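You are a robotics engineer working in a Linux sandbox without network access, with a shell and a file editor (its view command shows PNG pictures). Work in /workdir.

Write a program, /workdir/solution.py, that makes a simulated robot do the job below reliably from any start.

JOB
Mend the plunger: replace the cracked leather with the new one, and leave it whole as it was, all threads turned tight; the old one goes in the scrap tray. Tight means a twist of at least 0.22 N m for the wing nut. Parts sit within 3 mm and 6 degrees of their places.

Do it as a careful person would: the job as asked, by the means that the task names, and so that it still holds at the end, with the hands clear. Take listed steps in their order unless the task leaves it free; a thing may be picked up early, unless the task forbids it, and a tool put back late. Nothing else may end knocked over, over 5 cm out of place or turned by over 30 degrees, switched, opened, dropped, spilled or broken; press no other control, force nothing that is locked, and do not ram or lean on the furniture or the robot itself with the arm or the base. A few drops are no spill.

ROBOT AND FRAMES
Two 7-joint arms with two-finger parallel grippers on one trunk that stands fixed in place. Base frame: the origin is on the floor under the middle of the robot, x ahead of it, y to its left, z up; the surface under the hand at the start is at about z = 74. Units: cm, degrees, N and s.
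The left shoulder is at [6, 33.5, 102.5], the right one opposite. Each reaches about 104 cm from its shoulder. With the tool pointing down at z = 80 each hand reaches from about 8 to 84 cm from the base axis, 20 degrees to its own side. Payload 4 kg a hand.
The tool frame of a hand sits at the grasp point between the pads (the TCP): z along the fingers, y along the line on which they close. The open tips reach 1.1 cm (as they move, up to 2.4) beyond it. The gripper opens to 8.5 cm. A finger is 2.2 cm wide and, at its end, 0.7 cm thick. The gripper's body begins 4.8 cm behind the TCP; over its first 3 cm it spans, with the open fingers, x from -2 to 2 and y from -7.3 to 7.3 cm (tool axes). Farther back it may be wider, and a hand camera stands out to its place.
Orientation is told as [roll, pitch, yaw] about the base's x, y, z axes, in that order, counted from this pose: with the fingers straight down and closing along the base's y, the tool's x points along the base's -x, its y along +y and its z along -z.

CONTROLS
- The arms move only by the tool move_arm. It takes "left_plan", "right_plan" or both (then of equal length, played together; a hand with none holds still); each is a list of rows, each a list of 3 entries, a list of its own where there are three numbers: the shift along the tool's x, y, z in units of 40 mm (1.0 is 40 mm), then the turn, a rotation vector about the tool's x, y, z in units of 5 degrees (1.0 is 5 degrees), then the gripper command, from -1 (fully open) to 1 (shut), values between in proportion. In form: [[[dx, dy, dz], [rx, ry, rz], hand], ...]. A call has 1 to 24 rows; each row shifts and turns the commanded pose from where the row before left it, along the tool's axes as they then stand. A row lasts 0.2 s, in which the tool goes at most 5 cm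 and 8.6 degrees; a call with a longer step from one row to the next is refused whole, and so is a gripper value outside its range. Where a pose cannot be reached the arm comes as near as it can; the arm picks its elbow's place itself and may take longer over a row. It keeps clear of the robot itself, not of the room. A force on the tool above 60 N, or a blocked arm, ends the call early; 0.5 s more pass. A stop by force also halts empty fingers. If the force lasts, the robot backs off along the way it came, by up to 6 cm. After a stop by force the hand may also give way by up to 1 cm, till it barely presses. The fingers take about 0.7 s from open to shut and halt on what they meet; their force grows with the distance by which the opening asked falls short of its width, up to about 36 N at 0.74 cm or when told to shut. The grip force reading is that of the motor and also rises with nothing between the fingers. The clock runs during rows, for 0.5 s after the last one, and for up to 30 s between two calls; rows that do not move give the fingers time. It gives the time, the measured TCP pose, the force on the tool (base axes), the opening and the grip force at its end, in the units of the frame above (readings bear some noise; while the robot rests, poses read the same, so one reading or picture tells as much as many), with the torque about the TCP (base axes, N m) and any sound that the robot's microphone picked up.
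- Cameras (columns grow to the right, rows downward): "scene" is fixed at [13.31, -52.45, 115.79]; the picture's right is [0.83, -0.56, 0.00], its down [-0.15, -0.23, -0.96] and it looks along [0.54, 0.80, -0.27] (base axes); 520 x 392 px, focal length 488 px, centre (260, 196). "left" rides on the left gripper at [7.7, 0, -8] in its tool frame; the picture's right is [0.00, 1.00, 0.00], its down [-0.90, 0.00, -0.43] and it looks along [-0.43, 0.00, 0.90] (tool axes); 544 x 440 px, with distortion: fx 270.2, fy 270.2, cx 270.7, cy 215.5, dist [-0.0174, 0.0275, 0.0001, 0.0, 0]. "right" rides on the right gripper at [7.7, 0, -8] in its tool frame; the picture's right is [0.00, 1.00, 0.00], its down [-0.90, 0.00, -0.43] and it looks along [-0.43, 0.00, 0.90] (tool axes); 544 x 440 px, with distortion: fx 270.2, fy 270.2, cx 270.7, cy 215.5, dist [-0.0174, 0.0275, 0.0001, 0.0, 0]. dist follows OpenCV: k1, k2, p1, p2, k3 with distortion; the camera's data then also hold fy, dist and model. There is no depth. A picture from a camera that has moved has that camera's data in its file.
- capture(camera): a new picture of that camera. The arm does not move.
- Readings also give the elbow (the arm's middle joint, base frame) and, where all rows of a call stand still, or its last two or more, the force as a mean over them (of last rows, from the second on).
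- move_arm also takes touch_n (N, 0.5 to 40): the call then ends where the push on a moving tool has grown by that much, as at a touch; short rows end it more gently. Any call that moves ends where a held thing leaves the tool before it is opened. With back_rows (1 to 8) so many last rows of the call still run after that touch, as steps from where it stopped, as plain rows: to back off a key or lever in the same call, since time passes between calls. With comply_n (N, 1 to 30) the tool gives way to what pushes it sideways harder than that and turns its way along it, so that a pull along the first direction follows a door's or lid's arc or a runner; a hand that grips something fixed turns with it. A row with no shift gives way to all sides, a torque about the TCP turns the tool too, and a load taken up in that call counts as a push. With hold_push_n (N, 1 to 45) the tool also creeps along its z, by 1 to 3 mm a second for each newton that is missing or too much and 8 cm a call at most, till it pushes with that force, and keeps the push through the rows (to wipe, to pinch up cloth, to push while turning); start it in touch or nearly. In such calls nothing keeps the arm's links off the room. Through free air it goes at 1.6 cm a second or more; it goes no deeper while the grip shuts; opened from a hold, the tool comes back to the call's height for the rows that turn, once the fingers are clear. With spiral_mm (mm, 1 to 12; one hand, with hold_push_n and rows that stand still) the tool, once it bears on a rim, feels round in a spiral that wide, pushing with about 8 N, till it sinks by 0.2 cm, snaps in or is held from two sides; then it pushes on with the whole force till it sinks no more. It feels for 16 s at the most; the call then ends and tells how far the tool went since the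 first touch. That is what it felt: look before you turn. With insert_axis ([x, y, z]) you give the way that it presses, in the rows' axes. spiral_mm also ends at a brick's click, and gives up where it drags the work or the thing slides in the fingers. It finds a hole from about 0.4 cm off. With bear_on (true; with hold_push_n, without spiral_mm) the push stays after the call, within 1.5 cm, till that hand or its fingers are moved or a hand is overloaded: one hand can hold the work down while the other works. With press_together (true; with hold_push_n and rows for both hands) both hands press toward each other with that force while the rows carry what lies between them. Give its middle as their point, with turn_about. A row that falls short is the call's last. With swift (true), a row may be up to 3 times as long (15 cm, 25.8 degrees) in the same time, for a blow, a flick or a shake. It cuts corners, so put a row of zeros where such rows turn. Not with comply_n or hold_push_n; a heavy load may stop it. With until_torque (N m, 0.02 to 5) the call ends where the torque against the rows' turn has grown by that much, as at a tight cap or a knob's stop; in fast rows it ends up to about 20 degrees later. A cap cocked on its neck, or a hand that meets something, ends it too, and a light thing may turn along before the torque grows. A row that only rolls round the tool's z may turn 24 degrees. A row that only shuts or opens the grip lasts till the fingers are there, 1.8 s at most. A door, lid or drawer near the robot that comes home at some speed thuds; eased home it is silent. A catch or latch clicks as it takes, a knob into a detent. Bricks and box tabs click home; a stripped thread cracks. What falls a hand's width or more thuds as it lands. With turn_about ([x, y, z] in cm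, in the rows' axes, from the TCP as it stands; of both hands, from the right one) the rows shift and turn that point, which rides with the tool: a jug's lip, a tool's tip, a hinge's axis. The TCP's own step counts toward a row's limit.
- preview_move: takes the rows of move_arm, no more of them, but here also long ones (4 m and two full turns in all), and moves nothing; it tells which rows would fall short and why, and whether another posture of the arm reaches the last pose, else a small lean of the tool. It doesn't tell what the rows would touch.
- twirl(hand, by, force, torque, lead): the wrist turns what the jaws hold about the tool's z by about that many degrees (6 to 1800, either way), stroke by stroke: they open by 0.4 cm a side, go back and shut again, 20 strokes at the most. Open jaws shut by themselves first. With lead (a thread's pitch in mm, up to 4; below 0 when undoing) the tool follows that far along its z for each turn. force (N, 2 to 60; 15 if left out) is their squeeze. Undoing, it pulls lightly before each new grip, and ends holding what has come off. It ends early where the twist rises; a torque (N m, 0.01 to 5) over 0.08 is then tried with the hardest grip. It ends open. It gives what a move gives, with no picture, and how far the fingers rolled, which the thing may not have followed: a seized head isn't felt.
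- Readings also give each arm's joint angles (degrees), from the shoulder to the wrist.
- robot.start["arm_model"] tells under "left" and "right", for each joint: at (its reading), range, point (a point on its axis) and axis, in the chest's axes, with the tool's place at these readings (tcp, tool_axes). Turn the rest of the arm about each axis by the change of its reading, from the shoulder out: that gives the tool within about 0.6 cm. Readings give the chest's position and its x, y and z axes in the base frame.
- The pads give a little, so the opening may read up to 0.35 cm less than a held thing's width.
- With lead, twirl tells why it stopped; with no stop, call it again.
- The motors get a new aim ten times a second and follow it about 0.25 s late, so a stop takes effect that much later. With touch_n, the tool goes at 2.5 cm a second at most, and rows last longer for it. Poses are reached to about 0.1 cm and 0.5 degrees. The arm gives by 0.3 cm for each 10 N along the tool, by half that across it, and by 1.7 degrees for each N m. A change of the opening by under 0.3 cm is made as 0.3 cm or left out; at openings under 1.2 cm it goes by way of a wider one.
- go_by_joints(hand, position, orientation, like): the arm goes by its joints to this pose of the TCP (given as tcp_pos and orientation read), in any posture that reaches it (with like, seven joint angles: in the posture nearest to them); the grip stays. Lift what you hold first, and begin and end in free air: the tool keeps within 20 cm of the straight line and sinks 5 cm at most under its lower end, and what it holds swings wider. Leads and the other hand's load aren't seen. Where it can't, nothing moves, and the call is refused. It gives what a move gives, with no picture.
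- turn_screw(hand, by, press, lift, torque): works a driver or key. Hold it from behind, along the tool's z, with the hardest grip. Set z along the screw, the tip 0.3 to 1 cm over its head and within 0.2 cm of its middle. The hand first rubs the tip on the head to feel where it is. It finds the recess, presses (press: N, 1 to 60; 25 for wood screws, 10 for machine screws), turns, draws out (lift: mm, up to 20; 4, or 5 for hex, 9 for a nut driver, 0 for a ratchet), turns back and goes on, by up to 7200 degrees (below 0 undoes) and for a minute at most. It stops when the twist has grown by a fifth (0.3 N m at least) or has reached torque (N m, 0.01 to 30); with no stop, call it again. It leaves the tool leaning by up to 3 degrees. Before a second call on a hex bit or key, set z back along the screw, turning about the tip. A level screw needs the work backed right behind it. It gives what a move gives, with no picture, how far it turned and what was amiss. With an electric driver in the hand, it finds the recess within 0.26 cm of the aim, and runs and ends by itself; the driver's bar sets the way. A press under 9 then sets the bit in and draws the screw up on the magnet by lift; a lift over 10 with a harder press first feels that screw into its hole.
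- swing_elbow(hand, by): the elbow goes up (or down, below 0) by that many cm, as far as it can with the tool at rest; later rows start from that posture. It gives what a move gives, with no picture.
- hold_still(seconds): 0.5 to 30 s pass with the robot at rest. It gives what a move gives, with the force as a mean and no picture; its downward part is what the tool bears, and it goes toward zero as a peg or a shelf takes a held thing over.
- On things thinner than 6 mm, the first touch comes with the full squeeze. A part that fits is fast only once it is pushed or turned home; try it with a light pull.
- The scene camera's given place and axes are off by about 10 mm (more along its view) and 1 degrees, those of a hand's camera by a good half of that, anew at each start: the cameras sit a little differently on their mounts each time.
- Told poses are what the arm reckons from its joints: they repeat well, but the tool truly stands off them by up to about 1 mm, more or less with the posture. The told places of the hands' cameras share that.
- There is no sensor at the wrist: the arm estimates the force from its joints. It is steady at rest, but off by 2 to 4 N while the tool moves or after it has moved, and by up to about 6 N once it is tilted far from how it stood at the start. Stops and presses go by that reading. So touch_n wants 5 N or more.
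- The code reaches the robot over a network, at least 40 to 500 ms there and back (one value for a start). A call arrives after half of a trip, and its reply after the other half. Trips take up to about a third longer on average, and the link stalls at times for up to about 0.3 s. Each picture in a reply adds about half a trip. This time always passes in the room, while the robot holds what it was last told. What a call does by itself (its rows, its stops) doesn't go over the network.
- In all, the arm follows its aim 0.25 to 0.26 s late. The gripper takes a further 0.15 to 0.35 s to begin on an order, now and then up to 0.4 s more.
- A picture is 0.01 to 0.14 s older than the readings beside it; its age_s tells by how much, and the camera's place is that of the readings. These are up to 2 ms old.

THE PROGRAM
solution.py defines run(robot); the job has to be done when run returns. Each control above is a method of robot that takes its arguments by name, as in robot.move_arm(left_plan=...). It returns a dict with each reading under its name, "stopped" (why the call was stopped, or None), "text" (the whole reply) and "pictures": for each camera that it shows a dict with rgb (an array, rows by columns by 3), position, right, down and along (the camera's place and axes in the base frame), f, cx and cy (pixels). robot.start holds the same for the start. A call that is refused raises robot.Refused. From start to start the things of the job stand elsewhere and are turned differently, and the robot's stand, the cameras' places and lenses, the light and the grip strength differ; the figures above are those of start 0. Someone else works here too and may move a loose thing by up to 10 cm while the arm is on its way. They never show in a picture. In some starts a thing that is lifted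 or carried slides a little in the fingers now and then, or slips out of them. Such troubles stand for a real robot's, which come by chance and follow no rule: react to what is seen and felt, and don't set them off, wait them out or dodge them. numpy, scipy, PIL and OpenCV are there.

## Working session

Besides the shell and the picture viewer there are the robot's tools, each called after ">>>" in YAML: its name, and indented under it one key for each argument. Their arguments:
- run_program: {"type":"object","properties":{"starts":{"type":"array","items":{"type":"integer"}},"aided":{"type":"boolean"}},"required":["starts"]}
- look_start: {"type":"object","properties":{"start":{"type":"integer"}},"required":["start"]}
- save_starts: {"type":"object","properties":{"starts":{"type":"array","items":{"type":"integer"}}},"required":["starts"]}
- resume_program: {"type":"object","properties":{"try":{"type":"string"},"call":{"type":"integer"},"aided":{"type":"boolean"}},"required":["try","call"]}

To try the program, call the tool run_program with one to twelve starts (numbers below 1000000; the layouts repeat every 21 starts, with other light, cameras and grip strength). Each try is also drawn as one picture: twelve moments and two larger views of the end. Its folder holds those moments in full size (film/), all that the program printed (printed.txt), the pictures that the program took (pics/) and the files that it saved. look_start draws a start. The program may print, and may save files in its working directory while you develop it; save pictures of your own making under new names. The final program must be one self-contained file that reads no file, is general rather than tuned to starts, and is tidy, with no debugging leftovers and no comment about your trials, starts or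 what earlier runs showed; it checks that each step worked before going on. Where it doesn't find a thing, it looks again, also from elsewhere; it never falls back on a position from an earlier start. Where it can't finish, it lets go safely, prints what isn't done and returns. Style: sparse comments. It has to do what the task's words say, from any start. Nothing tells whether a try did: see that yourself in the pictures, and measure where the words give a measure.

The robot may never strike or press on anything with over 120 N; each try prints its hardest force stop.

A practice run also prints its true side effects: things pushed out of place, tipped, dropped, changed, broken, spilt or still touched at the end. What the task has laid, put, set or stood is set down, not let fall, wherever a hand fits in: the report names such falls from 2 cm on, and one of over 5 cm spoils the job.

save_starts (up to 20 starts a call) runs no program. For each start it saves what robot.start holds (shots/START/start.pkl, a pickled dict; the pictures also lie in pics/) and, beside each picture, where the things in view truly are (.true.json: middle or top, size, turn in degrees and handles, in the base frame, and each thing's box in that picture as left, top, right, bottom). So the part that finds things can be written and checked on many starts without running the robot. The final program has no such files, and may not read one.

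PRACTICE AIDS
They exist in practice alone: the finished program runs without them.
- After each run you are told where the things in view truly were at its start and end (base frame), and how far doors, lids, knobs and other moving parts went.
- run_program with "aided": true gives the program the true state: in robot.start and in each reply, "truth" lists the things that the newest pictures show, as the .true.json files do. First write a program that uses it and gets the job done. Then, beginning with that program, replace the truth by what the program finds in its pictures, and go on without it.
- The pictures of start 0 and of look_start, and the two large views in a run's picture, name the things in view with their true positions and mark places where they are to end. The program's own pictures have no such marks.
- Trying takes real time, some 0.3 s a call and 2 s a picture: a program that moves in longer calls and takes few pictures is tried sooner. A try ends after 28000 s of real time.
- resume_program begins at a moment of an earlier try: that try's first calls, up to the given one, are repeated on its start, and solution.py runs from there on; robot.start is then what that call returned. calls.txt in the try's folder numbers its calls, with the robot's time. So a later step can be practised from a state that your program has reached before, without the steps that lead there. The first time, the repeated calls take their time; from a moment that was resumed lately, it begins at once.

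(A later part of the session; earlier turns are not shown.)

```bash
cd /workdir && ls && cat build.sh && wc -l src/*.py && cat src/motion.py
```

```text
base.py
body.py
build.sh
calls.py
crop.py
dev.py
ed.py
mont.py
pics
pics.py
runs
shots
slips.py
solution.py
src
src_v1
start0
summ.py
t1.py
t2.py
t3.py
t4.py
t5.py
t6.py
t7.py
t8.py
tq.py
v
cd /workdir; cat src/motion.py src/vision.py src/parts.py src/bench.py src/job.py $1 src/logger.py > solution.py; python -m pyflakes solution.py 2>/dev/null; python -c "import solution"
   76 src/aided.py
  146 src/bench.py
   23 src/exp.py
  539 src/job.py
   32 src/logger.py
  283 src/motion.py
  196 src/motion_old.py
   85 src/parts.py
  227 src/vision.py
 1607 total
"""Mends the plunger: strips it to the cracked leather, fits the new one, builds it up again and scraps the old one."""
from dataclasses import dataclass

import cv2
import numpy as np
from scipy.optimize import least_squares
from scipy.spatial.transform import Rotation

UP = np.array([0.0, 0.0, 1.0])
DOWN = np.diag([-1.0, 1.0, -1.0])
OPEN = 8.5
PLAY = 1.5  # by which the fingers stand wider than what they are about to grip
PITCH_RANGE = (-45, 75)  # in which the hand keeps off the table
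RIGHTABLE = PITCH_RANGE[1] + 62  # a part set down with up to 62 degrees of tilt settles upright


class Trouble(Exception):
    """A step did not work out, but may at another try."""


class Hopeless(Exception):
    """A step cannot be done."""


# ---------------------------------------------------------------- geometry

def turned(rotvec):
    return Rotation.from_rotvec(np.asarray(rotvec, float), degrees=True).as_matrix()


def rotvec(matrix):
    return Rotation.from_matrix(matrix).as_rotvec(degrees=True)


def stance(yaw, pitch=0.0):
    return turned(yaw * UP) @ turned([0, pitch, 0])


def tool_axes(yaw, pitch=0.0):
    """A pitch above 0 raises the camera's side of the hand."""
    return stance(yaw, pitch) @ DOWN


def yaw_of(axes):
    return wrap(heading(axes[:, 1]) - 90)


def tilt(axis):
    return float(np.degrees(np.arccos(np.clip(axis[2], -1, 1))))


def righting(axis):
    """The tool's pitch at which this axis, given in the tool's frame, stands upright."""
    return 90 + wrap(heading([-axis[2], axis[0]]) - 90)


def wrap(angle, period=360.0):
    return (angle + period / 2) % period - period / 2


def heading(v):
    return float(np.degrees(np.arctan2(v[1], v[0])))


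def length(v):
    return float(np.linalg.norm(v))


def unit(v):
    return v / (length(v) + 1e-9)


def point(xy, z):
    return np.array([xy[0], xy[1], z], float)


def grid(*axes):
    return np.stack(np.meshgrid(*axes, indexing="ij"), -1)


def best(options):
    """Of tuples that begin with their score, the highest."""
    return max(options, key=lambda option: option[0])


def tip_reach(opening):
    """How far the finger tips stand beyond the TCP at this opening."""
    return float(np.interp(opening, [0.5, 2.3, 4.05, 5.7, 7.05, 8.5], [2.45, 2.42, 2.27, 1.98, 1.66, 1.12]))


# ---------------------------------------------------------------- moving

class Arm:
    """One arm. Rows are relative to the commanded pose, so that pose is tracked as aim and aim_axes."""

    def __init__(self, robot, side, readings):
        self.robot, self.side, self.readings = robot, side, readings
        self.sign = 1.0 if side == "left" else -1.0
        model = robot.start["arm_model"][side]
        joints = np.array(model["point"])
        self.shoulder = np.array(readings["chest position"]) + joints[1]
        self.span = length(joints[3] - joints[1]) + length(joints[5] - joints[3])
        self.hand_length = length(np.array(model["tcp"]) - joints[5])
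        self.rest_pos = self.shoulder + [30.0, 7.0 * self.sign, 2.0]
        self.aim, self.aim_axes = self.pos, self.axes
        self.asked = OPEN
        self.mount = np.zeros(6)  # shift and turn of the hand's camera from its told pose
        self.held = None
        self.load_foot, self.load_axes = np.zeros(3), DOWN  # pose of the held part in the tool's frame

    def read(self, name):
        return np.array(self.readings[f"{self.side}_{name}"], float)

    @property
    def pos(self):
        return self.read("tcp_pos")

    @property
    def axes(self):
        return Rotation.from_euler("xyz", self.read("orientation"), degrees=True).as_matrix() @ DOWN

    @property
    def width(self):
        return float(self.read("width"))

    @property
    def yaw(self):
        return yaw_of(self.aim_axes)

    def look(self):
        return View(self, self.robot.capture(camera=self.side)["pictures"][self.side])

    def bearing(self, xy):
        return heading(np.asarray(xy)[:2] - self.shoulder[:2])

    def slack(self, pos, axes=DOWN):
        """The arm's spare reach at this pose."""
        return self.span - 0.7 - np.linalg.norm(pos - self.hand_length * axes[:, 2] - self.shoulder, axis=-1)

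    def nearest(self, pos):
        """pos, drawn in toward the shoulder till the hand can hang there."""
        inward = point(self.shoulder - pos, 0)
        return next(p for p in pos + np.linspace(0, 1, 100)[:, None] * inward if self.slack(p) > 0)

    def wrist_angle(self, xy, yaw):
        """About where the last joint stands with the tool pointing down there."""
        return wrap(180 + self.sign * (self.bearing(xy) - yaw))

    def reaches(self, pos, axes):
        """A hand that leans far has to come from the arm's own side."""
        inward = self.sign * wrap(self.bearing(pos) - heading(axes[:, 2]))
        slack = self.slack(pos, axes)
        if tilt(-axes[:, 2]) > 35:
            return 55 < inward < 105 and 0 < slack < self.span - 36
        return slack > 0 and abs(self.wrist_angle(pos, yaw_of(axes))) < 166

    def easy_yaw(self, xy):
        """The yaw nearest to straight ahead that keeps the last joint off its limit."""
        return self.sign * max(0.0, self.sign * self.bearing(xy) + 22)

    def row(self, shift=(0, 0, 0), turn=(0, 0, 0), opening=None):
        if opening is not None:
            self.asked = opening
        return [[float(s) / 4 for s in shift], [float(t) / 5 for t in turn],
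                float(np.clip(1 - 2 * self.asked / OPEN, -1, 1))]

    def rows_to(self, pos, axes, step, turn=0.0):
        """Rows along a straight line; turn gives the way round for the turn about the vertical."""
        spin = turn * UP
        rest = rotvec(self.aim_axes.T @ turned(-spin) @ axes)
        way = pos - self.aim
        count = max(1, int(np.ceil(max(length(way) / step, (abs(turn) + length(rest)) / 8))))
        poses = [turned(spin * k / count) @ self.aim_axes @ turned(rest * k / count) for k in range(count + 1)]
        return [self.row(a.T @ way / count, rotvec(a.T @ b)) for a, b in zip(poses, poses[1:])]

    def roll_rows(self, angle, step=12.0):
        count = max(1, int(np.ceil(abs(angle) / step)))
        return [self.row(turn=[0, 0, angle / count])] * count

    def play(self, rows, **options):
        """Runs the rows; returns why they were stopped, or None."""
        for first in range(0, len(rows), 24):
            batch = rows[first:first + 24]
            try:
                reply = self.robot.move_arm(**{f"{self.side}_plan": batch}, **options)
            except self.robot.Refused as why:
                raise Trouble(f"a move was refused: {why}") from why
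            self.readings.update(reply)
            for shift, turn, _ in batch:
                self.aim = self.aim + self.aim_axes @ np.array(shift) * 4
                self.aim_axes = self.aim_axes @ turned(np.array(turn) * 5)
            stop = reply["stopped"]
            if "spiral_mm" in options or (stop and "row's line" not in stop):
                self.aim, self.aim_axes = self.pos, self.axes
            elif stop:
                way = self.aim_axes @ unit(np.array(batch[0][0]))
                self.aim = self.aim + way * (way @ (self.pos - self.aim))
            elif "hold_push_n" in options:
                self.aim[2] = self.pos[2]
            if self.held and (self.width < 0.3 or "left the tool" in (stop or "")):
                raise Trouble(f"the {self.held.name} slipped out of the fingers")
            if stop:
                return stop
        return None

    def go(self, pos, axes=None, opening=None, step=3.5):
        """Moves through free air and checks that it got there."""
        pos, axes = np.array(pos, float), self.aim_axes if axes is None else axes
        if opening is not None:
            self.asked = opening
        for _ in range(2):
            yaw, swing = yaw_of(axes), wrap(self.bearing(pos) - self.bearing(self.aim))
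            about = swing - self.sign * (self.wrist_angle(pos, yaw) - self.wrist_angle(self.aim, self.yaw))
            stop = self.play(self.rows_to(pos, axes, step, about + wrap(yaw - self.yaw - about)) + [self.row()])
            gap, skew = self.pos - self.aim, rotvec(self.aim_axes.T @ self.axes)
            short = length(gap) > 0.5 or length(skew) > 2.5
            gain = 1.0 if short else 0.2
            self.aim, self.aim_axes = self.aim + gain * gap, self.aim_axes @ turned(gain * skew)
            if stop or not short:
                break
        if stop or short:
            raise Trouble(f"the {self.side} arm did not get to {pos.round(1)}: {stop or 'out of reach'}")

    def rise(self, z, **options):
        self.go(point(self.aim, z), **options)

    def settle(self, pos, axes=None, **options):
        """Goes there and works off what the joints' friction leaves."""
        self.go(pos, axes, **options)
        for _ in range(3):
            miss = pos - self.pos
            if length(miss[:2]) < 0.05:
                break
            self.aim = self.aim - 0.45 * miss
            self.go(pos, axes)

    def feel(self, pos, force=6.0, step=0.25):
        """Moves slowly to pos; tells whether something stopped it."""
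        return bool(self.play(self.rows_to(pos, self.aim_axes, step), touch_n=force))

    def lower(self, z, **options):
        return self.feel(point(self.aim, z), **options)

    def jaws(self, opening):
        self.held, self.load_foot, self.load_axes = None, np.zeros(3), DOWN
        self.play([self.row(opening=opening)])

    def release(self):
        self.jaws(min(OPEN, self.width + PLAY + 0.2))

    def clamp(self, part, width):
        self.jaws(0)
        if not 0.8 * width < self.width < width + 0.35:
            raise Trouble(f"the fingers did not get the {part.name}")

    def hold(self, part, foot, axes):
        """Notes that the fingers hold this part, which stands at that pose."""
        self.held, self.load_foot, self.load_axes = part, (foot - self.pos) @ self.axes, self.axes.T @ axes

    @property
    def foot(self):
        return self.pos + self.axes @ self.load_foot

    @property
    def level_pitch(self):
        return righting(self.load_axes[:, 2])

    def pose_for(self, foot, yaw):
        """The tool's pose that has the held part upright with its foot there."""
        axes = tool_axes(yaw, self.level_pitch)
        return foot - axes @ self.load_foot, axes

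    def unfold(self):
        """Takes up the plain elbow-up posture at the resting place."""
        yaw = self.easy_yaw(self.rest_pos)
        like = [-self.sign * self.bearing(self.rest_pos), 5, 0, 100, 0, 75, 158]
        try:
            self.readings.update(self.robot.go_by_joints(
                hand=self.side, position=self.rest_pos.tolist(), orientation=[0.0, 0.0, yaw], like=like))
        except self.robot.Refused as why:
            print(f"The {self.side} arm keeps its posture: {why}")
        self.aim, self.aim_axes = self.pos, self.axes
        self.go(self.rest_pos, tool_axes(yaw), OPEN)
```

```bash
cd /workdir && cat src/job.py
```

```text
# ---------------------------------------------------------------- the job

class Mender:
    def __init__(self, robot):
        readings = dict(robot.start)
        self.main, self.helper = Arm(robot, "right", readings), Arm(robot, "left", readings)
        self.bench = Bench()
        self.thread = 0.0  # degrees by which the nut stands short of its seat
        self.wing_yaw = 0.0

    def other(self, arm):
        return self.helper if arm is self.main else self.main

    @property
    def cruise(self):
        """The TCP's height at which the fingers and any part in them pass over the plunger."""
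        return self.bench.table + ROD_TOP + 4.5

    # ---- getting about

    def travel(self, arm, pos, axes=None, opening=None):
        """Up, across and down again, with the other arm out of the way."""
        self.rest(self.other(arm))
        axes = tool_axes(arm.easy_yaw(pos)) if axes is None else axes
        if length((pos - arm.aim)[:2]) > 1.5 or length(rotvec(arm.aim_axes.T @ axes)) > 15:
            if arm.aim[2] < self.cruise - 0.3:
                arm.rise(self.cruise)
            if pos[2] < self.cruise - 0.3:
                arm.go(point(pos, self.cruise), axes, opening)
        arm.go(pos, axes, opening)

    def rest(self, arm):
        if length(arm.aim - arm.rest_pos) > 3:
            if arm.aim[2] < self.cruise - 0.3:
                arm.rise(self.cruise)
            arm.go(arm.rest_pos, tool_axes(arm.easy_yaw(arm.rest_pos)))

    def view_from(self, arm, xy, above=0.0):
        self.travel(arm, arm.nearest(point(xy, self.cruise + above)), opening=OPEN)
        return arm.look()

    def views_around(self, arm, near):
        """Views of that place, then from round about, then of the whole bench through either hand."""
        if near is not None:
            for shift in ((0, 0), (-6, 9), (-6, -9), (5, 12), (5, -12)):
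                yield self.view_from(arm, np.maximum(near + shift, [30, -60]))
        for hand in (arm, self.other(arm)):
            for x, y in ((48, 14), (36, 8), (36, 32), (58, 44), (64, 22), (58, 0)):
                yield self.view_from(hand, (x, hand.sign * y), 8)

    def let_go(self):
        """After a mishap: gets both hands empty and clear of the work."""
        for arm in (self.main, self.helper):
            part = arm.held
            if part:
                self.bench.lying[part] = arm.pos[:2]
                threaded = length(arm.foot[:2] - self.bench.rod) < 1 and arm.foot[2] < self.bench.table + ROD_TOP - 0.4
                if arm.width > 0.3 and not threaded and "left the tool" not in (arm.readings["stopped"] or ""):
                    self.park(arm, [arm])
            arm.held = None
            if arm.asked < arm.width - 0.2:
                arm.release()
        for arm in (self.main, self.helper):
            if arm.aim[2] < self.cruise - 0.3:
                if tilt(-arm.aim_axes[:, 2]) > 60 and length(arm.aim[:2] - self.bench.rod) < 8:
                    arm.go(arm.aim - 10 * arm.aim_axes[:, 2])
                arm.rise(self.cruise)

    def attempt(self, step, *arguments, tries=7):
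        for count in range(tries):
            try:
                if count:
                    self.let_go()
                return step(*arguments)
            except Trouble as trouble:
                print(f"Setback: {trouble}.")
        raise Hopeless("it went wrong too often")

    # ---- getting to know the bench

    def find_plunger(self):
        bench = self.bench
        for arm in (self.helper, self.main):
            arm.unfold()
        for view in self.views_around(self.main, None):
            if bench.spot_plunger(view, view.arm.pos + [8, 0, 0], 35):
                if self.main.slack(point(bench.rod, self.cruise)) < -3:
                    self.main, self.helper = self.helper, self.main
                if bench.spot_plunger(self.view_from(self.main, bench.rod - [7, 0], 5), bench.rod, 12):
                    return
        raise Hopeless("the plunger is nowhere to be seen")

    def feel_table(self):
        arm, bench = self.main, self.bench
        xy = bench.free_spot([arm])
        while self.view_from(arm, xy).share(BARE, bench.at(xy, 0) + offsets_within(2.5, 2.5, 0, step=0.5)) < 0.9:
            bench.blocked.append(xy)
            xy = bench.free_spot([arm])
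            if len(bench.blocked) > 6:
                raise Hopeless("there is no free place on the table")
        arm.rise(bench.table + 7, opening=0)
        if not arm.lower(bench.table - 3, force=8, step=0.3):
            raise Hopeless("the table is not where it should be")
        felt = arm.pos[2] - tip_reach(0)
        note("table", felt)
        if abs(felt - bench.table) > 0.4:
            bench.table = felt
        arm.rise(self.cruise)
        bench.blocked.clear()

    def measure_plunger(self):
        """Views from all sides give both the rod's place and how the camera truly sits."""
        arm, bench = self.main, self.bench
        views = [self.view_from(arm, bench.rod - [6, 0], 5)]
        if not bench.spot_plunger(views[0], bench.rod, 12):
            raise Trouble("the plunger is not where it was seen")
        for turn in (20, 110, 200, 290):
            over = arm.nearest(point(bench.rod, self.cruise - 0.8))
            arm.go(over, tool_axes(arm.bearing(over) + arm.sign * (turn + 10)))
            views.append(arm.look())
        bench.calibrate(arm, views, 5)
        note("rod", bench.rod, arm.mount)
        for view in views:
            if bench.spot(view, NEW, bench.rod, 30):
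                break

    def find_tray(self):
        arm, bench = self.helper, self.bench
        views = [self.view_from(arm, bench.rod + [-8, arm.sign * aside], 6) for aside in (14, 4)]
        bench.calibrate(arm, views, 0.01)
        note("mount", arm.mount)
        if not any(map(bench.spot_tray, views)) and not any(map(bench.spot_tray, self.views_around(arm, None))):
            raise Hopeless("the scrap tray is nowhere to be seen")
        note("tray", bench.tray, bench.tray_yaw)

    def find(self, part, arm):
        for view in self.views_around(arm, self.bench.lying.get(part)):
            pose = self.bench.spot(view, part, view.arm.pos, 24)
            if pose:
                return pose
        raise Hopeless(f"the {part.name} is nowhere to be seen")

    # ---- loose parts

    def merit(self, arm, pos, tool, width, part):
        """How well the hand gets at the part like that: its room, less a little for winding the wrist."""
        if not (arm.reaches(pos, tool) and arm.reaches(point(pos, self.cruise), tool)):
            return -np.inf
        winding = abs(arm.wrist_angle(pos, yaw_of(tool)) - arm.wrist_angle(pos, arm.easy_yaw(pos)))
        return min(self.bench.room(pos, tool, width + PLAY, part), 1.0) - winding / 900

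    def plan_grasp(self, part, foot, axes, arm):
        """The hand and its axes: this hand and upright if it can be, but leaning where the part is to be turned over."""
        angle = tilt(axes[:, 2])
        turns = [0] if 60 < angle < 150 else [0, 180] if part is NUT or 3 < angle < 177 else range(0, 360, 10)
        options = []
        for hand in (arm, self.other(arm)):
            for turn, pitch in grid(turns, [0, -10, 10, -20, 20, -28, 28, PITCH_RANGE[0]]).reshape(-1, 2):
                tool = tool_axes(yaw_of(axes) + turn, pitch)
                pos, width = part.grasp(foot, axes, tool)
                cost = 0.4 * (hand is not arm) + (0.5 + abs(pitch) / 100 if pitch else 0)
                cost += 1.5 * (righting(axes[:, 2] @ tool) > RIGHTABLE)
                options.append((self.merit(hand, pos, tool, width, part) - cost, hand, tool))
        merit, hand, tool = best(options)
        if merit == -np.inf:
            raise Hopeless(f"the {part.name} is out of reach")
        return hand, tool

    def pick(self, part, arm):
        """Grips the part where it lies; returns the hand that has it."""
        foot, axes = self.find(part, arm)
        for _ in range(5):
            hand, tool = self.plan_grasp(part, foot, axes, arm)
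            pos, width = part.grasp(foot, axes, tool)
            self.travel(hand, pos + 4 * UP, tool, max(width + PLAY, 6.0))
            seen = self.bench.spot(hand.look(), part, foot, 12, (foot, axes)) or self.find(part, hand)
            spin = wrap(yaw_of(seen[1]) - yaw_of(axes), 180)
            same = length(seen[0] - foot) < 0.9 and length(seen[1][:, 2] - axes[:, 2]) < 0.25 and abs(spin) < 14
            note("pick", part.name, hand.side, seen[0], tilt(seen[1][:, 2]), yaw_of(seen[1]), same, yaw_of(tool), tilt(-tool[:, 2]))
            foot, axes = seen
            if same:
                break
        else:
            raise Trouble(f"the {part.name} does not stay put")
        tool = stance(spin) @ tool
        pos, width = part.grasp(foot, axes, tool)
        self.travel(hand, pos + 2.6 * UP, tool, width + PLAY)
        if hand.lower(pos[2], step=0.5) and hand.pos[2] > pos[2] + 0.1:
            if hand.pos[2] > pos[2] + 0.55:
                raise Trouble(f"a finger met something beside the {part.name}")
            pos[2] = hand.pos[2] + 0.2
        hand.settle(pos)
        hand.clamp(part, width)
        between = foot + tool[:, 1] * (tool[:, 1] @ (hand.pos - foot))
        hand.hold(part, between, stance(wrap(hand.yaw - yaw_of(axes), 180)) @ axes)
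        del self.bench.lying[part]
        return hand

    def take(self, part, arm):
        """Gets the part squarely into that hand, by way of a better place on the table if need be."""
        for _ in range(5):
            hand = self.pick(part, arm)
            if hand is arm and abs(hand.level_pitch) < 3 and hand.width < part.width + 0.35:
                return
            self.park(hand, [hand, arm])
        raise Trouble(f"the {part.name} cannot be gripped squarely")

    def check_grip(self, view):
        """Notes by how much the held part has slid in the fingers; tells whether it is seen about where it was."""
        arm, part = view.arm, view.arm.held
        foot, axes = arm.foot, arm.axes @ arm.load_axes
        oval = np.diag([1, min(1.0, arm.width / part.width), 1])
        pivot = arm.pos + arm.axes[:, 2] * (tip_reach(arm.width) - 0.6)
        swings = [turned(angle * arm.axes[:, 1]) for angle in range(-30, 31, 6)]
        poses = [(pivot + swing @ (foot - pivot), swing @ axes @ oval) for swing in swings]
        spread = [0.2, 0.2, 0.2, 3, 3, 4 * (part is NUT)]
        stayed = view.refine(part.shape, foot, axes @ oval, spread)
        slid = view.search(part.shape, poses, offsets_within(0.9, 0, 0.9) @ arm.axes.T, spread)
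        score, seen_foot, seen_axes = slid if slid[0] > stayed[0] + 0.08 else stayed
        # Small changes along the line of sight, across the pads or in tilt are below what one view can tell.
        shift, sight = seen_foot - foot, unit(foot - view.eye)
        shift -= sight * np.clip(shift @ sight, -0.4, 0.4) + arm.axes[:, 1] * (shift @ arm.axes[:, 1])
        swing = rotvec(axes.T @ seen_axes @ np.linalg.inv(oval))[1]
        note("grip", part.name, stayed[0], slid[0], (seen_foot - foot) @ arm.axes, shift @ arm.axes, swing)
        if score > part.match:
            arm.hold(part, foot + shift, axes @ turned([0, swing * (abs(swing) > 3.5), 0]))
        return score > part.match

    def plan_set_down(self, arm, xy):
        """Merit and pose for standing the held part there, or tipping it so far that it settles upright."""
        part, pitch = arm.held, arm.level_pitch
        pitch = np.clip(pitch if pitch < RIGHTABLE + 5 else pitch - 180, *PITCH_RANGE)
        options = []
        for turn in range(0, 360, 10):
            tool = tool_axes(arm.easy_yaw(xy) + turn, pitch)
            pos = part.shape.resting(self.bench.floor(xy), tool @ arm.load_axes)[0] - tool @ arm.load_foot
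            options.append((self.merit(arm, pos, tool, arm.width, part), pos, tool))
        return options[0] if self.bench.in_tray(xy) else best(options)

    def set_down(self, arm, xy):
        _, pos, tool = self.plan_set_down(arm, xy)
        self.travel(arm, pos + 3 * UP, tool)
        arm.lower(pos[2] - 0.8)
        note("down", arm.held.name, xy, arm.pos[2] - pos[2], arm.yaw, tilt(-tool[:, 2]), arm.level_pitch)
        self.bench.lying[arm.held] = xy
        arm.release()
        arm.rise(self.cruise)

    def park(self, arm, arms):
        """Sets the held part down on a free place that these arms reach."""
        bench = self.bench
        tried = []
        for _ in range(6):
            xy = bench.free_spot(arms, arm.held, 2 * arm.sign * (arm.level_pitch > 35))
            bench.blocked.append(xy)
            merit = self.plan_set_down(arm, xy)[0]
            if merit > 0.3:
                self.travel(arm, point(xy, self.cruise))
                view = arm.look()
                self.check_grip(view)
                merit += 10 * view.share(BARE, bench.at(xy, 0) + offsets_within(3, 4, 0, step=0.5) @ stance(-arm.yaw))
            note("place", xy, merit)
            tried.append((merit, xy))
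            if merit > 9.5:
                break
        self.set_down(arm, best(tried)[1])
        bench.blocked.clear()

    # ---- work on the rod

    def over_rod(self, part, yaw=None):
        """Looks down on the plunger; the part's pose if it is the topmost there."""
        arm, bench = self.main, self.bench
        axes = None if yaw is None else tool_axes(yaw)
        self.travel(arm, point(bench.rod, self.cruise), axes, OPEN)
        pose = bench.spot_on_rod(arm.look(), part)
        if not pose:
            arm.go(arm.aim, tool_axes(arm.bearing(bench.rod) + arm.sign * 100), OPEN)
            pose = bench.spot_on_rod(arm.look(), part)
        note("on rod", part.name, pose and (pose[0] - bench.at(bench.rod, part.seat), round(heading(pose[1][:, 0]))))
        if pose:
            bench.lying.pop(part, None)
        return pose

    def rod_yaw(self, part):
        """The hand's yaw for this part; for the follower its camera points away from the other hand."""
        return 110 * self.helper.sign if part is FOLLOWER else self.main.easy_yaw(self.bench.rod)

    def grip_on_rod(self, part, z, yaw):
        arm, foot = self.main, point(self.bench.rod, z)
        pos = foot + part.hang * UP
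        self.travel(arm, pos + 2.6 * UP, tool_axes(yaw), part.width + PLAY)
        arm.settle(pos + 2.6 * UP)
        if arm.lower(pos[2], step=0.5) and arm.pos[2] > pos[2] + 0.25:
            raise Trouble(f"a finger met something beside the {part.name}")
        arm.settle(pos)
        arm.clamp(part, part.width)

    def lift_off(self, part):
        arm = self.main
        arm.hold(part, arm.pos - part.hang * UP, stance(arm.yaw))
        if arm.lower(self.bench.table + ROD_TOP + 0.6 + part.hang, force=40, step=0.5):
            arm.lower(arm.pos[2] - 1.2)
            raise Trouble(f"the {part.name} does not come off")

    def steady_leather(self):
        """The other hand takes the cracked leather from the side, lest it cling to the follower."""
        arm, bench = self.helper, self.bench
        axes = tool_axes(self.rod_yaw(FOLLOWER), 80)
        pos = bench.at(bench.rod, OLD.seat + 0.8) - (tip_reach(OLD.width) - 1.0) * axes[:, 2]
        arm.go(pos - 16 * axes[:, 2] + 8 * UP, axes, OPEN)
        arm.go(pos - 6 * axes[:, 2])
        if arm.feel(pos, force=10, step=0.5) and length(arm.pos - pos) > 0.5:
            raise Trouble("the second hand met something on its way to the leather")
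        arm.clamp(OLD, OLD.width)

    def leave_leather(self):
        arm = self.helper
        arm.jaws(OPEN)
        arm.go(arm.aim - 7 * arm.aim_axes[:, 2])
        arm.go(arm.aim - 9 * arm.aim_axes[:, 2] + 8 * UP)
        self.rest(arm)

    def remove(self, part):
        arm, bench = self.main, self.bench
        pose = self.over_rod(part)
        if not pose:
            self.find(part, arm)
            return
        if part is NUT:
            self.unscrew(pose)
        elif part is FOLLOWER:
            self.grip_on_rod(part, bench.table + part.seat, self.rod_yaw(part))
            self.steady_leather()
            stuck = arm.lower(arm.aim[2] + 2.5, force=40)
            self.leave_leather()
            if stuck or arm.width < 0.8 * part.width:
                raise Trouble("the follower does not part from the leather")
        else:
            self.grip_on_rod(part, bench.table + part.seat, self.rod_yaw(part))
        self.lift_off(part)
        self.park(arm, [arm, self.helper] if part is OLD else [arm])

    def slip_on(self, yaw):
        """Lowers the held part over the rod till it bears."""
        arm, bench, part = self.main, self.bench, self.main.held
        top = bench.at(bench.rod, ROD_TOP)
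        self.travel(arm, *arm.pose_for(top + 0.6 * UP, yaw))
        swing, shift = (3, 0.25) if part is NUT else (15, 0.7)
        if not self.check_grip(arm.look()) or abs(arm.level_pitch) > swing or abs(arm.load_foot[0]) > shift:
            raise Trouble(f"the {part.name} has slid in the fingers")
        arm.settle(*arm.pose_for(top + 0.5 * UP, yaw))
        home = bench.table + part.seat + arm.pos[2] - arm.foot[2]
        arm.lower(home - 0.6)
        note("seat", part.name, arm.pos[2] - home)
        if part is not NUT and arm.pos[2] > home + 0.5:
            arm.play([arm.row()] * 3, hold_push_n=8, spiral_mm=5, insert_axis=(-UP @ arm.aim_axes).tolist())
            arm.lower(home - 0.6, force=8)
            note("seat after spiral", part.name, arm.pos[2] - home)
            if arm.pos[2] > home + 0.5:
                arm.lower(self.cruise, force=30, step=0.5)
                raise Trouble(f"the {part.name} does not go down the rod")

    def fit(self, part):
        arm, bench = self.main, self.bench
        if part in bench.lying and length(bench.lying[part] - bench.rod) < 4 and self.over_rod(part):
            return
        self.take(part, arm)
        self.slip_on(self.rod_yaw(part))
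        arm.release()
        bench.lying[part] = bench.rod
        pose = self.over_rod(part)
        if not pose or pose[0][2] > bench.table + part.seat + 0.45:
            raise Trouble(f"the {part.name} is not on its seat")

    # ---- the wing nut

    def stroke_room(self, way, yaw=None):
        """How far the hand may roll from that yaw, or from where it is: way 1 tightens, way -1 undoes."""
        yaw = self.main.yaw if yaw is None else yaw
        return 90 + way * wrap(yaw - self.main.bearing(self.bench.rod) - 180)

    def wrist_middle(self, yaw, bias=0):
        """Of yaw and its opposite, the one that leaves the wrist nearer to the middle of its range."""
        middle = self.main.bearing(self.bench.rod) + 180 + bias
        return middle + wrap(yaw - middle, 180)

    def grip_nut(self, pose, way):
        """Grips the wing tips squarely, with the wrist wound back for a stroke that way."""
        arm, yaw = self.main, self.wrist_middle(yaw_of(pose[1]), 20 * way)
        foot = self.bench.at(self.bench.rod, NUT.seat + np.clip(LEAD * self.thread / 360, 0, 0.85))
        pos = foot + NUT.hang * UP
        if length(arm.pos - pos) > 1:
            self.grip_on_rod(NUT, foot[2], yaw)
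            return
        roll = self.stroke_room(1) - self.stroke_room(1, yaw)
        if abs(roll) > 1.5:
            arm.play(arm.roll_rows(roll))
        if length(arm.pos - pos) > 0.15:
            arm.aim[2] = arm.pos[2]
            arm.settle(pos)
        arm.clamp(NUT, NUT.width)

    def see_nut(self):
        pose = self.bench.spot_on_rod(self.main.look(), NUT) or self.over_rod(NUT, self.main.yaw)
        if not pose:
            raise Trouble("the wing nut is not seen on the rod")
        return pose

    def release_nut(self):
        """Lets go and looks how far the nut has truly followed the fingers."""
        yaw = self.main.yaw
        self.main.release()
        pose = self.see_nut()
        self.thread += wrap(yaw_of(pose[1]) - yaw, 180)
        return pose

    def turn_nut(self, angle, step=12.0, **options):
        arm, yaw = self.main, self.main.yaw
        stop = arm.play(arm.roll_rows(angle, step), **options)
        self.thread -= angle / 2 + wrap(yaw - arm.yaw - angle / 2)
        if abs(arm.width - NUT.width) > 0.35 or (stop and "torque" not in stop):
            raise Trouble("the fingers lost their hold on the nut's wings")
        return stop

    def nut_is_free(self):
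        """Tugs at the nut; if its thread holds it, the hand goes back."""
        arm, z = self.main, self.main.pos[2]
        arm.play([arm.row([0, 0, -0.4])])
        if arm.pos[2] - z > 0.2:
            return True
        arm.play([arm.row([0, 0, 0.4])])
        return False

    def unscrew(self, pose):
        if not self.thread:
            self.wing_yaw = yaw_of(pose[1])
        for _ in range(24):
            self.grip_nut(pose, -1)
            self.turn_nut(-self.stroke_room(-1))
            if self.nut_is_free():
                note("thread", self.thread)
                return
            pose = self.release_nut()
        raise Trouble("the wing nut does not come off")

    def start_nut(self):
        arm, bench = self.main, self.bench
        pose = length(bench.lying.get(NUT, bench.rod) - bench.rod) < 4 and self.over_rod(NUT)
        if pose:
            self.grip_nut(pose, 1)
        else:
            self.take(NUT, arm)
            self.slip_on(self.wrist_middle(self.wing_yaw + 21, 60))
        arm.held = None
        bench.lying[NUT] = bench.rod
        thread = self.thread
        self.turn_nut(max(120, self.stroke_room(1)), hold_push_n=5)
        if self.nut_is_free():
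            self.thread = thread
            self.lift_off(NUT)
            raise Trouble("the wing nut did not catch the thread")
        del bench.lying[NUT]
        arm.release()

    def tighten_nut(self):
        """Spins the nut down, then goes on in short strokes till it has twice withstood the full twist."""
        pose, stiff, balks = self.see_nut(), False, 0
        for _ in range(70):
            self.grip_nut(pose, 1)
            thread = self.thread
            angle, step = (18, 1.5) if stiff or thread < 210 else (min(self.stroke_room(1), thread - 180), 12)
            stop = self.turn_nut(angle, step, until_torque=TIGHT)
            pose = self.release_nut()
            stiff = stop or thread - self.thread < angle - 6
            balks = balks + 1 if thread - self.thread < 5 else 0
            note("turn", angle, thread - self.thread, self.thread, bool(stop), yaw_of(pose[1]), pose[0][2])
            if balks == 2:
                if pose[0][2] > self.bench.table + NUT.seat + 0.3:
                    raise Trouble("the wing nut is not down on the disc")
                return
        raise Trouble("the wing nut does not get tight")

    # ---- the old leather

    def scrap(self):
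        bench = self.bench
        arm = max((self.main, self.helper), key=lambda hand: hand.slack(point(bench.tray, self.cruise)))
        if bench.in_tray(self.find(OLD, arm)[0]):
            return
        self.take(OLD, arm)
        for back in (0, 5, 10):
            self.travel(arm, arm.nearest(point(bench.tray + [3 - back, 0], self.cruise + 4 + back)))
            view = arm.look()
            if not self.check_grip(view) or abs(arm.level_pitch) > 15:
                raise Trouble("the cracked leather has slid in the fingers")
            if bench.spot_tray(view):
                break
        else:
            self.park(arm, [arm])
            any(map(bench.spot_tray, self.views_around(arm, bench.tray)))
            raise Trouble("the scrap tray is not where it was")
        self.set_down(arm, bench.tray)
        if not bench.in_tray(self.find(OLD, arm)[0]):
            raise Trouble("the cracked leather is not in the tray")

    def work(self):
        steps = [("find the plunger", self.find_plunger),
                 ("feel the table", self.feel_table),
                 ("measure the plunger", self.measure_plunger),
                 ("find the scrap tray", self.find_tray)]
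        steps += [(f"take off the {part.name}", self.remove, part) for part in (NUT, DISC, FOLLOWER, OLD)]
        steps += [(f"fit the {part.name}", self.fit, part) for part in (NEW, FOLLOWER, DISC)]
        steps += [("start the wing nut", self.start_nut),
                  ("tighten the wing nut", self.tighten_nut),
                  ("put the cracked leather in the scrap tray", self.scrap)]
        try:
            while steps:
                note("STEP", steps[0][0], self.main.readings["t"])
                self.attempt(*steps[0][1:])
                del steps[0]
            print("The plunger is mended and the cracked leather is in the scrap tray.")
        except Hopeless as why:
            print(f"Giving up, as {why}. Not done: {', '.join(step[0] for step in steps)}.")
        try:
            self.attempt(self.withdraw, tries=2)
        except Hopeless:
            print("The hands could not be brought to rest.")

    def withdraw(self):
        self.let_go()
        for arm in (self.helper, self.main):
            self.rest(arm)


def run(robot):
    Mender(robot).work()
```

```bash
cd /workdir && cat src/vision.py src/parts.py
```

```text
# ---------------------------------------------------------------- seeing

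CELL = 0.25


def sample(image, pixels):
    pixels = np.asarray(pixels, np.float32)
    flat = pixels.reshape(-1, pixels.shape[-2], 2)
    values = cv2.remap(image, flat, None, cv2.INTER_LINEAR, borderMode=cv2.BORDER_REPLICATE)
    return values.reshape(pixels.shape[:-1] + image.shape[2:])


def blur(image, sigma):
    return cv2.GaussianBlur(image, (0, 0), sigma)


def ramp(value, low, high):
    return np.clip((value - low) / (high - low), 0, 1)


def offsets_within(*halves, step=0.1):
    return grid(*(np.linspace(-h, h, 1 + 2 * round(h / step)) for h in halves)).reshape(-1, 3)


class View:
    """A picture from a hand camera, its colours taken relative to the table's."""

    def __init__(self, arm, picture):
        self.arm, self.lens = arm, picture
        self.frame = np.array([picture["right"], picture["down"], picture["along"]], float)
        rgb = picture["rgb"].astype(np.float32)
        self.clear = self.beside_gripper(rgb.shape[:2])
        upper = rgb[:len(rgb) * 2 // 3:4, ::4].reshape(-1, 3)
        self.image = blur(rgb / np.median(upper, axis=0).astype(np.float32), 0.7)
        self.slopes = [cv2.Sobel(self.image, -1, *order, scale=1 / 8) for order in ((1, 0), (0, 1))]
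        red, green, blue = np.log(self.image + 0.05).transpose(2, 0, 1)
        detail = blur(abs(blur(green, 0.7) - blur(green, 1.8)), 2.5)
        self.looks = np.dstack([green, red - green, green - blue, detail / np.median(detail)])
        self.grain = float(np.median(np.linalg.norm(np.dstack(self.slopes)[::4, ::4], axis=2)))

    @property
    def eye(self):
        return np.array(self.lens["position"], float) + self.arm.mount[:3] @ self.frame

    def project(self, points):
        local = (points - self.eye) @ (turned(self.arm.mount[3:]) @ self.frame).T
        depth = np.maximum(local[..., 2], 0.5)
        x, y = local[..., 0] / depth, local[..., 1] / depth
        k1, k2, p1, p2, k3 = self.lens.get("dist", np.zeros(5))
        r2 = np.minimum(x * x + y * y, 3.0)
        gain = 1 + r2 * (k1 + r2 * (k2 + r2 * k3)) + 2 * (p1 * y + p2 * x)
        return np.stack([self.lens["cx"] + self.lens["f"] * (x * gain + p2 * r2),
                         self.lens["cy"] + self.lens.get("fy", self.lens["f"]) * (y * gain + p1 * r2)], -1)

    def beside_gripper(self, size):
        """1 where the picture shows the room, 0 at its border and on the gripper."""
        half, tip = self.arm.width / 2, tip_reach(self.arm.width)
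        boxes = [([-1.1, 1.1], [half - 0.1, half + 0.8], [tip - 3.9, tip]),
                 ([-0.8, 0.8], [half + 0.5, half + 1.5], [tip - 5.5, tip - 0.6]),
                 ([-1.9, 1.9], [half, half + 2.6], [-6.5, tip - 4.8]),
                 ([-1.9, 1.9], [0.0, 6.0], [-7.0, -4.8])]
        mask = np.zeros(size, np.float32)
        mask[4:-4, 4:-4] = 1
        for box in boxes:
            for side in (1, -1):
                corners = self.arm.pos + (grid(*box).reshape(-1, 3) * [1, side, 1]) @ self.arm.axes.T
                cv2.fillConvexPoly(mask, cv2.convexHull(self.project(corners).astype(np.int32)), 0)
        return mask

    def tinted(self, tint):
        low, high = np.array(tint, float).T
        return (cv2.inRange(self.looks, low, high) > 0) * self.clear

    def share(self, tint, points):
        """What part of these points shows in that tint."""
        return float(sample(self.tinted(tint), self.project(points)).mean())

    def chart(self, tint, centre, half):
        """That tint as a map of the level plane through centre, with the place of each cell."""
        steps = np.arange(-half, half, CELL)
        places = centre + grid(steps, steps, [0])[:, :, 0]
        return sample(self.tinted(tint), self.project(places)), places

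    def blobs(self, tint, radius, centre, half):
        """Middles of the round patches of that tint and size near centre, the plainest first."""
        chart, places = self.chart(tint, centre, half + 2 * radius)
        response = blur(chart, 0.55 * radius / CELL) - blur(chart, 1.1 * radius / CELL)
        peaks = (response == cv2.dilate(response, np.ones((5, 5), np.uint8))) & (response > 0.1)
        peaks &= np.linalg.norm(places - centre, axis=2) < half
        return places[peaks][np.argsort(-response[peaks])]

    def rectangles(self, tint, centre, half):
        """The large patches of that tint near centre: middle, short and long side, heading of the short one."""
        chart, places = self.chart(tint, centre, half)
        count, labels = cv2.connectedComponents((blur(chart, 1) > 0.5).astype(np.uint8))
        for patch in (places[labels == k][:, :2] for k in range(1, count)):
            if len(patch) * CELL ** 2 > 25:
                middle, sides, angle = cv2.minAreaRect(patch.astype(np.float32))
                yield np.array(middle), np.sort(sides), wrap(angle + 90 * (sides[0] > sides[1]), 180)

    def agreement(self, shape, pos, axes, offsets=np.zeros((1, 3))):
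        """For each offset of the pose, how well the picture bears out the shape's edges: 0 not at all, 1 fully."""
        points, tangents = shape.shown(self, pos, axes)
        if len(points) < 20:
            return np.zeros(len(offsets))
        points = pos + points @ axes.T
        nx, ny = self.trace(points, tangents @ axes.T)[1].T[..., None].astype(np.float32)
        pixels = self.project(offsets[:, None] + points)
        gx, gy = (sample(slope, pixels) for slope in self.slopes)
        across, along = ((gx * nx + gy * ny) ** 2).sum(-1), ((gx * ny - gy * nx) ** 2).sum(-1)
        return np.mean((across - along) / (across + along + (2.5 * self.grain) ** 2), axis=1)

    def search(self, shape, poses, offsets, spread):
        """Tries each pose at all offsets and refines the likeliest; the best one's agreement, position and axes."""
        scores = np.array([self.agreement(shape, pos, axes, offsets) for pos, axes in poses])
        return best(self.refine(shape, poses[k][0] + offsets[scores[k].argmax()], poses[k][1], spread)
                    for k in np.argsort(-scores.max(1))[:4])

    def refine(self, shape, pos, axes, spread, reaches=(3, 2)):
        """Fits a nearly right pose, which may be off by spread: three shifts and three turns."""
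        def place(change):
            return pos + change[:3], turned(change[3:]) @ axes
        pose = place(align([(self, shape)], place, np.zeros(6), np.maximum(spread, 0.002), reaches))
        return (self.agreement(shape, *pose)[0], *pose)

    def trace(self, points, tangents):
        """Where edge points show, and the directions across their edges."""
        pixels = self.project(points)
        along = self.project(points + 0.02 * tangents) - pixels
        return pixels, along[..., ::-1] * [1, -1] / (np.linalg.norm(along, axis=-1, keepdims=True) + 1e-9)

    def edges_near(self, pixels, normals, reach, tint=None):
        """The best edge across each pixel: its distance, and its contrast against the grain."""
        steps = np.arange(-reach - 1.5, reach + 1.6, 0.5)
        lines = pixels[:, None] + steps[:, None] * normals[:, None]
        aside = (normals[:, ::-1] * [1, -1])[:, None]
        image = blur(self.tinted(tint), 1) if tint else self.image
        strips = np.atleast_3d(sum(sample(image, lines + k * aside) for k in (-1.5, 0, 1.5))) / 3
        slope = np.linalg.norm(strips[:, 4:] - strips[:, :-4], axis=2) / 2 / self.grain
        before, here, after = slope[:, :-2], slope[:, 1:-1], slope[:, 2:]
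        peaks = here * (here > before) * (here >= after)
        top = np.arange(len(pixels)), np.argmax(peaks / (1 + (1.5 * steps[3:-3] / reach) ** 2), axis=1)
        nudge = (after - before)[top] / np.maximum((2 * here - before - after)[top], 1e-6) / 4
        return steps[3:-3][top[1]] + np.clip(nudge, -0.25, 0.25), peaks[top]


def ring(radius, height):
    angles = np.linspace(0, 2 * np.pi, 25 if radius < 1.5 else 61)
    return np.stack([radius * np.cos(angles), radius * np.sin(angles), np.full_like(angles, height)], -1)


def chain(corners, step):
    corners = np.array(corners, float)
    legs = [np.linspace(a, b, int(length(b - a) / step) + 2)[:-1] for a, b in zip(corners, corners[1:])]
    return np.vstack(legs + [corners[-1:]])


def lathe(profile, cell=0.025):
    """The test for lying inside a turned body with this outline of (radius, height)."""
    corners = (np.array(profile) / cell).round().astype(np.int32) + 1
    body = cv2.fillPoly(np.zeros(corners.max(0)[::-1] + 2, np.uint8), [corners], 1)
    body = cv2.erode(body, np.ones((3, 3), np.uint8)) > 0

    def inside(x, y, z):
        cells = [np.clip(v / cell + 1.5, 0, n - 1).astype(int) for v, n in zip((z, np.hypot(x, y)), body.shape)]
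        return body[tuple(cells)]
    return inside


class Shape:
    """A thing's sharp edges, and a test for its inside to tell which of them are hidden."""

    def __init__(self, edges, inside):
        self.points = np.vstack([(e[1:] + e[:-1]) / 2 for e in edges])
        steps = np.vstack([np.diff(e, axis=0) for e in edges])
        self.tangents = steps / np.linalg.norm(steps, axis=1, keepdims=True)
        self.inside = inside

    def resting(self, place, axes):
        """Its pose when it lies on that place, turned like that."""
        points = self.points @ axes.T
        return place - point((points.min(0) + points.max(0)) / 2, points[:, 2].min()), axes

    def shown(self, view, pos, axes):
        """The edge points and tangents, in the thing's own frame, that this view can see."""
        rays = (view.eye - pos) @ axes - self.points
        rays /= np.linalg.norm(rays, axis=1, keepdims=True)
        way = self.points[:, None] + np.geomspace(0.05, 20, 90)[:, None] * rays[:, None]
        keep = ~self.inside(*way.transpose(2, 0, 1)).any(1)
        keep &= sample(view.clear, view.project(pos + self.points @ axes.T)) > 0.9
        return self.points[keep], self.tangents[keep]


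def align(sights, place, start, spread, reaches, tint=None):
    """Fits parameters so that the shapes' edges lie on those in the pictures.

    sights are (view, shape) pairs, place turns the parameters into a pose, spread is how far each may be off.
    """
    values = start = np.array(start, float)
    spread = np.array(spread, float)
    for reach in reaches:
        pos, axes = place(values)
        pairs = []
        for view, shape in sights:
            points, tangents = shape.shown(view, pos, axes)
            if len(points) < 8:
                continue
            pixels, normals = view.trace(pos + points @ axes.T, tangents @ axes.T)
            shift, contrast = view.edges_near(pixels, normals, reach, tint)
            pairs.append((view, points, pixels + shift[:, None] * normals, normals, ramp(contrast, 1.0, 2.5)))
        if not pairs:
            break

        def misses(trial):
            pos, axes = place(trial)
            return np.concatenate([((view.project(pos + points @ axes.T) - found) * normals).sum(1)
                                   for view, points, found, normals, _ in pairs])

        weights = np.concatenate([pair[-1] for pair in pairs])
        trust = weights
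        for scale in (reach, reach / 2, reach / 4):
            values = least_squares(lambda v: np.r_[trust * misses(v), 2 * (v - start) / spread],
                                   values, method="lm", x_scale=spread, max_nfev=5 * (len(values) + 1)).x
            trust = weights / np.sqrt(1 + (2 * misses(values) / scale) ** 2)
    return values


# ---------------------------------------------------------------- the things of the job

def turned_shape(profile, edges):
    return Shape([ring(*profile[k]) for k in edges], lathe(profile))


def plate_shape():
    column = lathe([(0, 0), (3.2, 0), (3.2, 11.1), (2.9, 13.2), (0, 13.2)])
    corners = PLATE_SIZE / 2 * [(1, 1), (-1, 1), (-1, -1), (1, -1), (1, 1)]

    def inside(x, y, z):
        return column(x, y, z) | ((abs(x) < corners[0, 0]) & (abs(y) < corners[0, 1]) & (z < PLATE_TOP))
    return Shape([chain([point(c, z) for c in corners], 0.4) for z in (0, PLATE_TOP)], inside)


def nut_shape(half=0.18):
    hub = [(0.55, 0), (0.95, 0), (0.78, 1.06), (0.43, 1.06), (0.4, 0.15)]
    wing = [(0.9, 0.23), (1.1, 0.28), (1.95, 1.26), (1.95, 2.05), (1.65, 2.3), (1.17, 2.0), (0.75, 1.1)]
    in_hub, in_wing = lathe(hub), lathe(wing)
    edges = [ring(*corner) for corner in hub[:4]]
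    edges += [chain([(face, side * r, h) for r, h in wing], 0.2) for face in (-half, half) for side in (-1, 1)]
    return Shape(edges, lambda x, y, z: in_hub(x, y, z) | (in_wing(0, y, z) & (abs(x) < half)))


@dataclass(eq=False)
class Part:
    name: str
    shape: Shape
    tint: list
    patch: tuple  # radius and height of a ring on it that shows the tint
    match: float  # the agreement from which it counts as seen
    tilts: tuple  # at which it can lie on a flat top
    seat: float   # height of its foot over the table when it is on the plunger
    width: float  # where it is gripped when it stands upright
    bite: float   # height of the finger tips over its foot then
    waist: float  # height of its widest place, where it is gripped otherwise

    @property
    def hang(self):
        """How far its foot lies under the TCP."""
        return self.bite + tip_reach(self.width)

    @property
    def radius(self):
        return np.hypot(*self.shape.points[:, :2].T).max()

    def grasp(self, foot, axes, tool):
        """For it at this pose and a hand turned like that: where the TCP goes, and the width between the pads."""
        height, width = (self.bite + 0.8, self.width) if tilt(axes[:, 2]) < 3 else (self.waist, 2 * self.radius)
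        tips = foot + height * axes[:, 2] + 0.8 * tool[:, 2]
        tips[2] = max(tips[2], foot[2] + np.min(self.shape.points @ axes[2]) + 0.12 + 1.1 * abs(tool[2, 0]))
        return tips - tip_reach(width) * tool[:, 2], width


# Ranges of log brightness, log red/green and log green/blue against the table, and of fine detail.
ANY = (-999, 999)
BLUE = [ANY, (-2, -0.2), (-2, -0.18), ANY]
RED = [ANY, (0.55, 3), (-0.4, 0.3), ANY]
TAN = [(-1.2, 1), (0.17, 0.5), (0.22, 0.6), ANY]
BRASS = [ANY, (0, 0.5), (0.62, 4), ANY]
WHITE = [(0.18, 3), (-0.25, 0.12), (-0.25, 0.15), ANY]
DARK = [(-3, -0.45), (-0.02, 0.3), (-0.12, 0.22), ANY]
STEEL = [ANY, (-0.15, 0.06), (-0.18, 0.15), (3, 999)]
BARE = [(-0.6, 0.4), (-0.12, 0.12), (-0.12, 0.12), (0, 5)]

PLATE_SIZE, PLATE_TOP = np.array([9.0, 12.0]), 0.6
TRAY_SIZE = np.array([11.0, 13.0])
TRAY_FLOOR, TRAY_RIM = 0.4, 2.5
ROD_TOP = 14.05
LEAD = 0.125
TIGHT = 0.42

PLATE = plate_shape()
CROWN = turned_shape([(0, 12.25), (2.6, 12.25), (2.6, 13.0), (0.95, 13.1), (0.78, 14.1), (0, 14.1)], [1, 2, 4])
CUP = turned_shape([(0.45, 0), (2.65, 0), (2.85, 1.6), (2.53, 1.6), (2.35, 0.4), (0.45, 0.38)], [0, 1, 2, 3, 5])
FLANGED = turned_shape([(0.45, 0), (2.28, 0), (2.28, 0.48), (1.19, 0.68), (1.19, 2.27), (0.45, 2.27)], range(6))
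WASHER = turned_shape([(0.46, 0), (2.6, 0.06), (2.6, 0.82), (2.5, 0.9), (0.46, 0.8)], [1, 2, 4])

NUT = Part("wing nut", nut_shape(), STEEL, (0.6, 1.0), 0.28, (0, 101), 13.1, 4.0, 0.48, 1.65)
DISC = Part("guide disc", WASHER, WHITE, (1.8, 0.8), 0.55, (0,), 12.2, 5.2, 0.12, 0.45)
FOLLOWER = Part("follower", FLANGED, BRASS, (1.7, 0.6), 0.45, (0, 121, 180), 9.9, 2.4, 1.3, 0.3)
OLD = Part("cracked leather", CUP, DARK, (1.8, 0.7), 0.45, (0, 180), 9.5, 5.6, 0.15, 0.9)
NEW = Part("new leather", CUP, TAN, (1.8, 0.7), 0.5, (0, 180), 9.5, 5.6, 0.15, 0.9)
```

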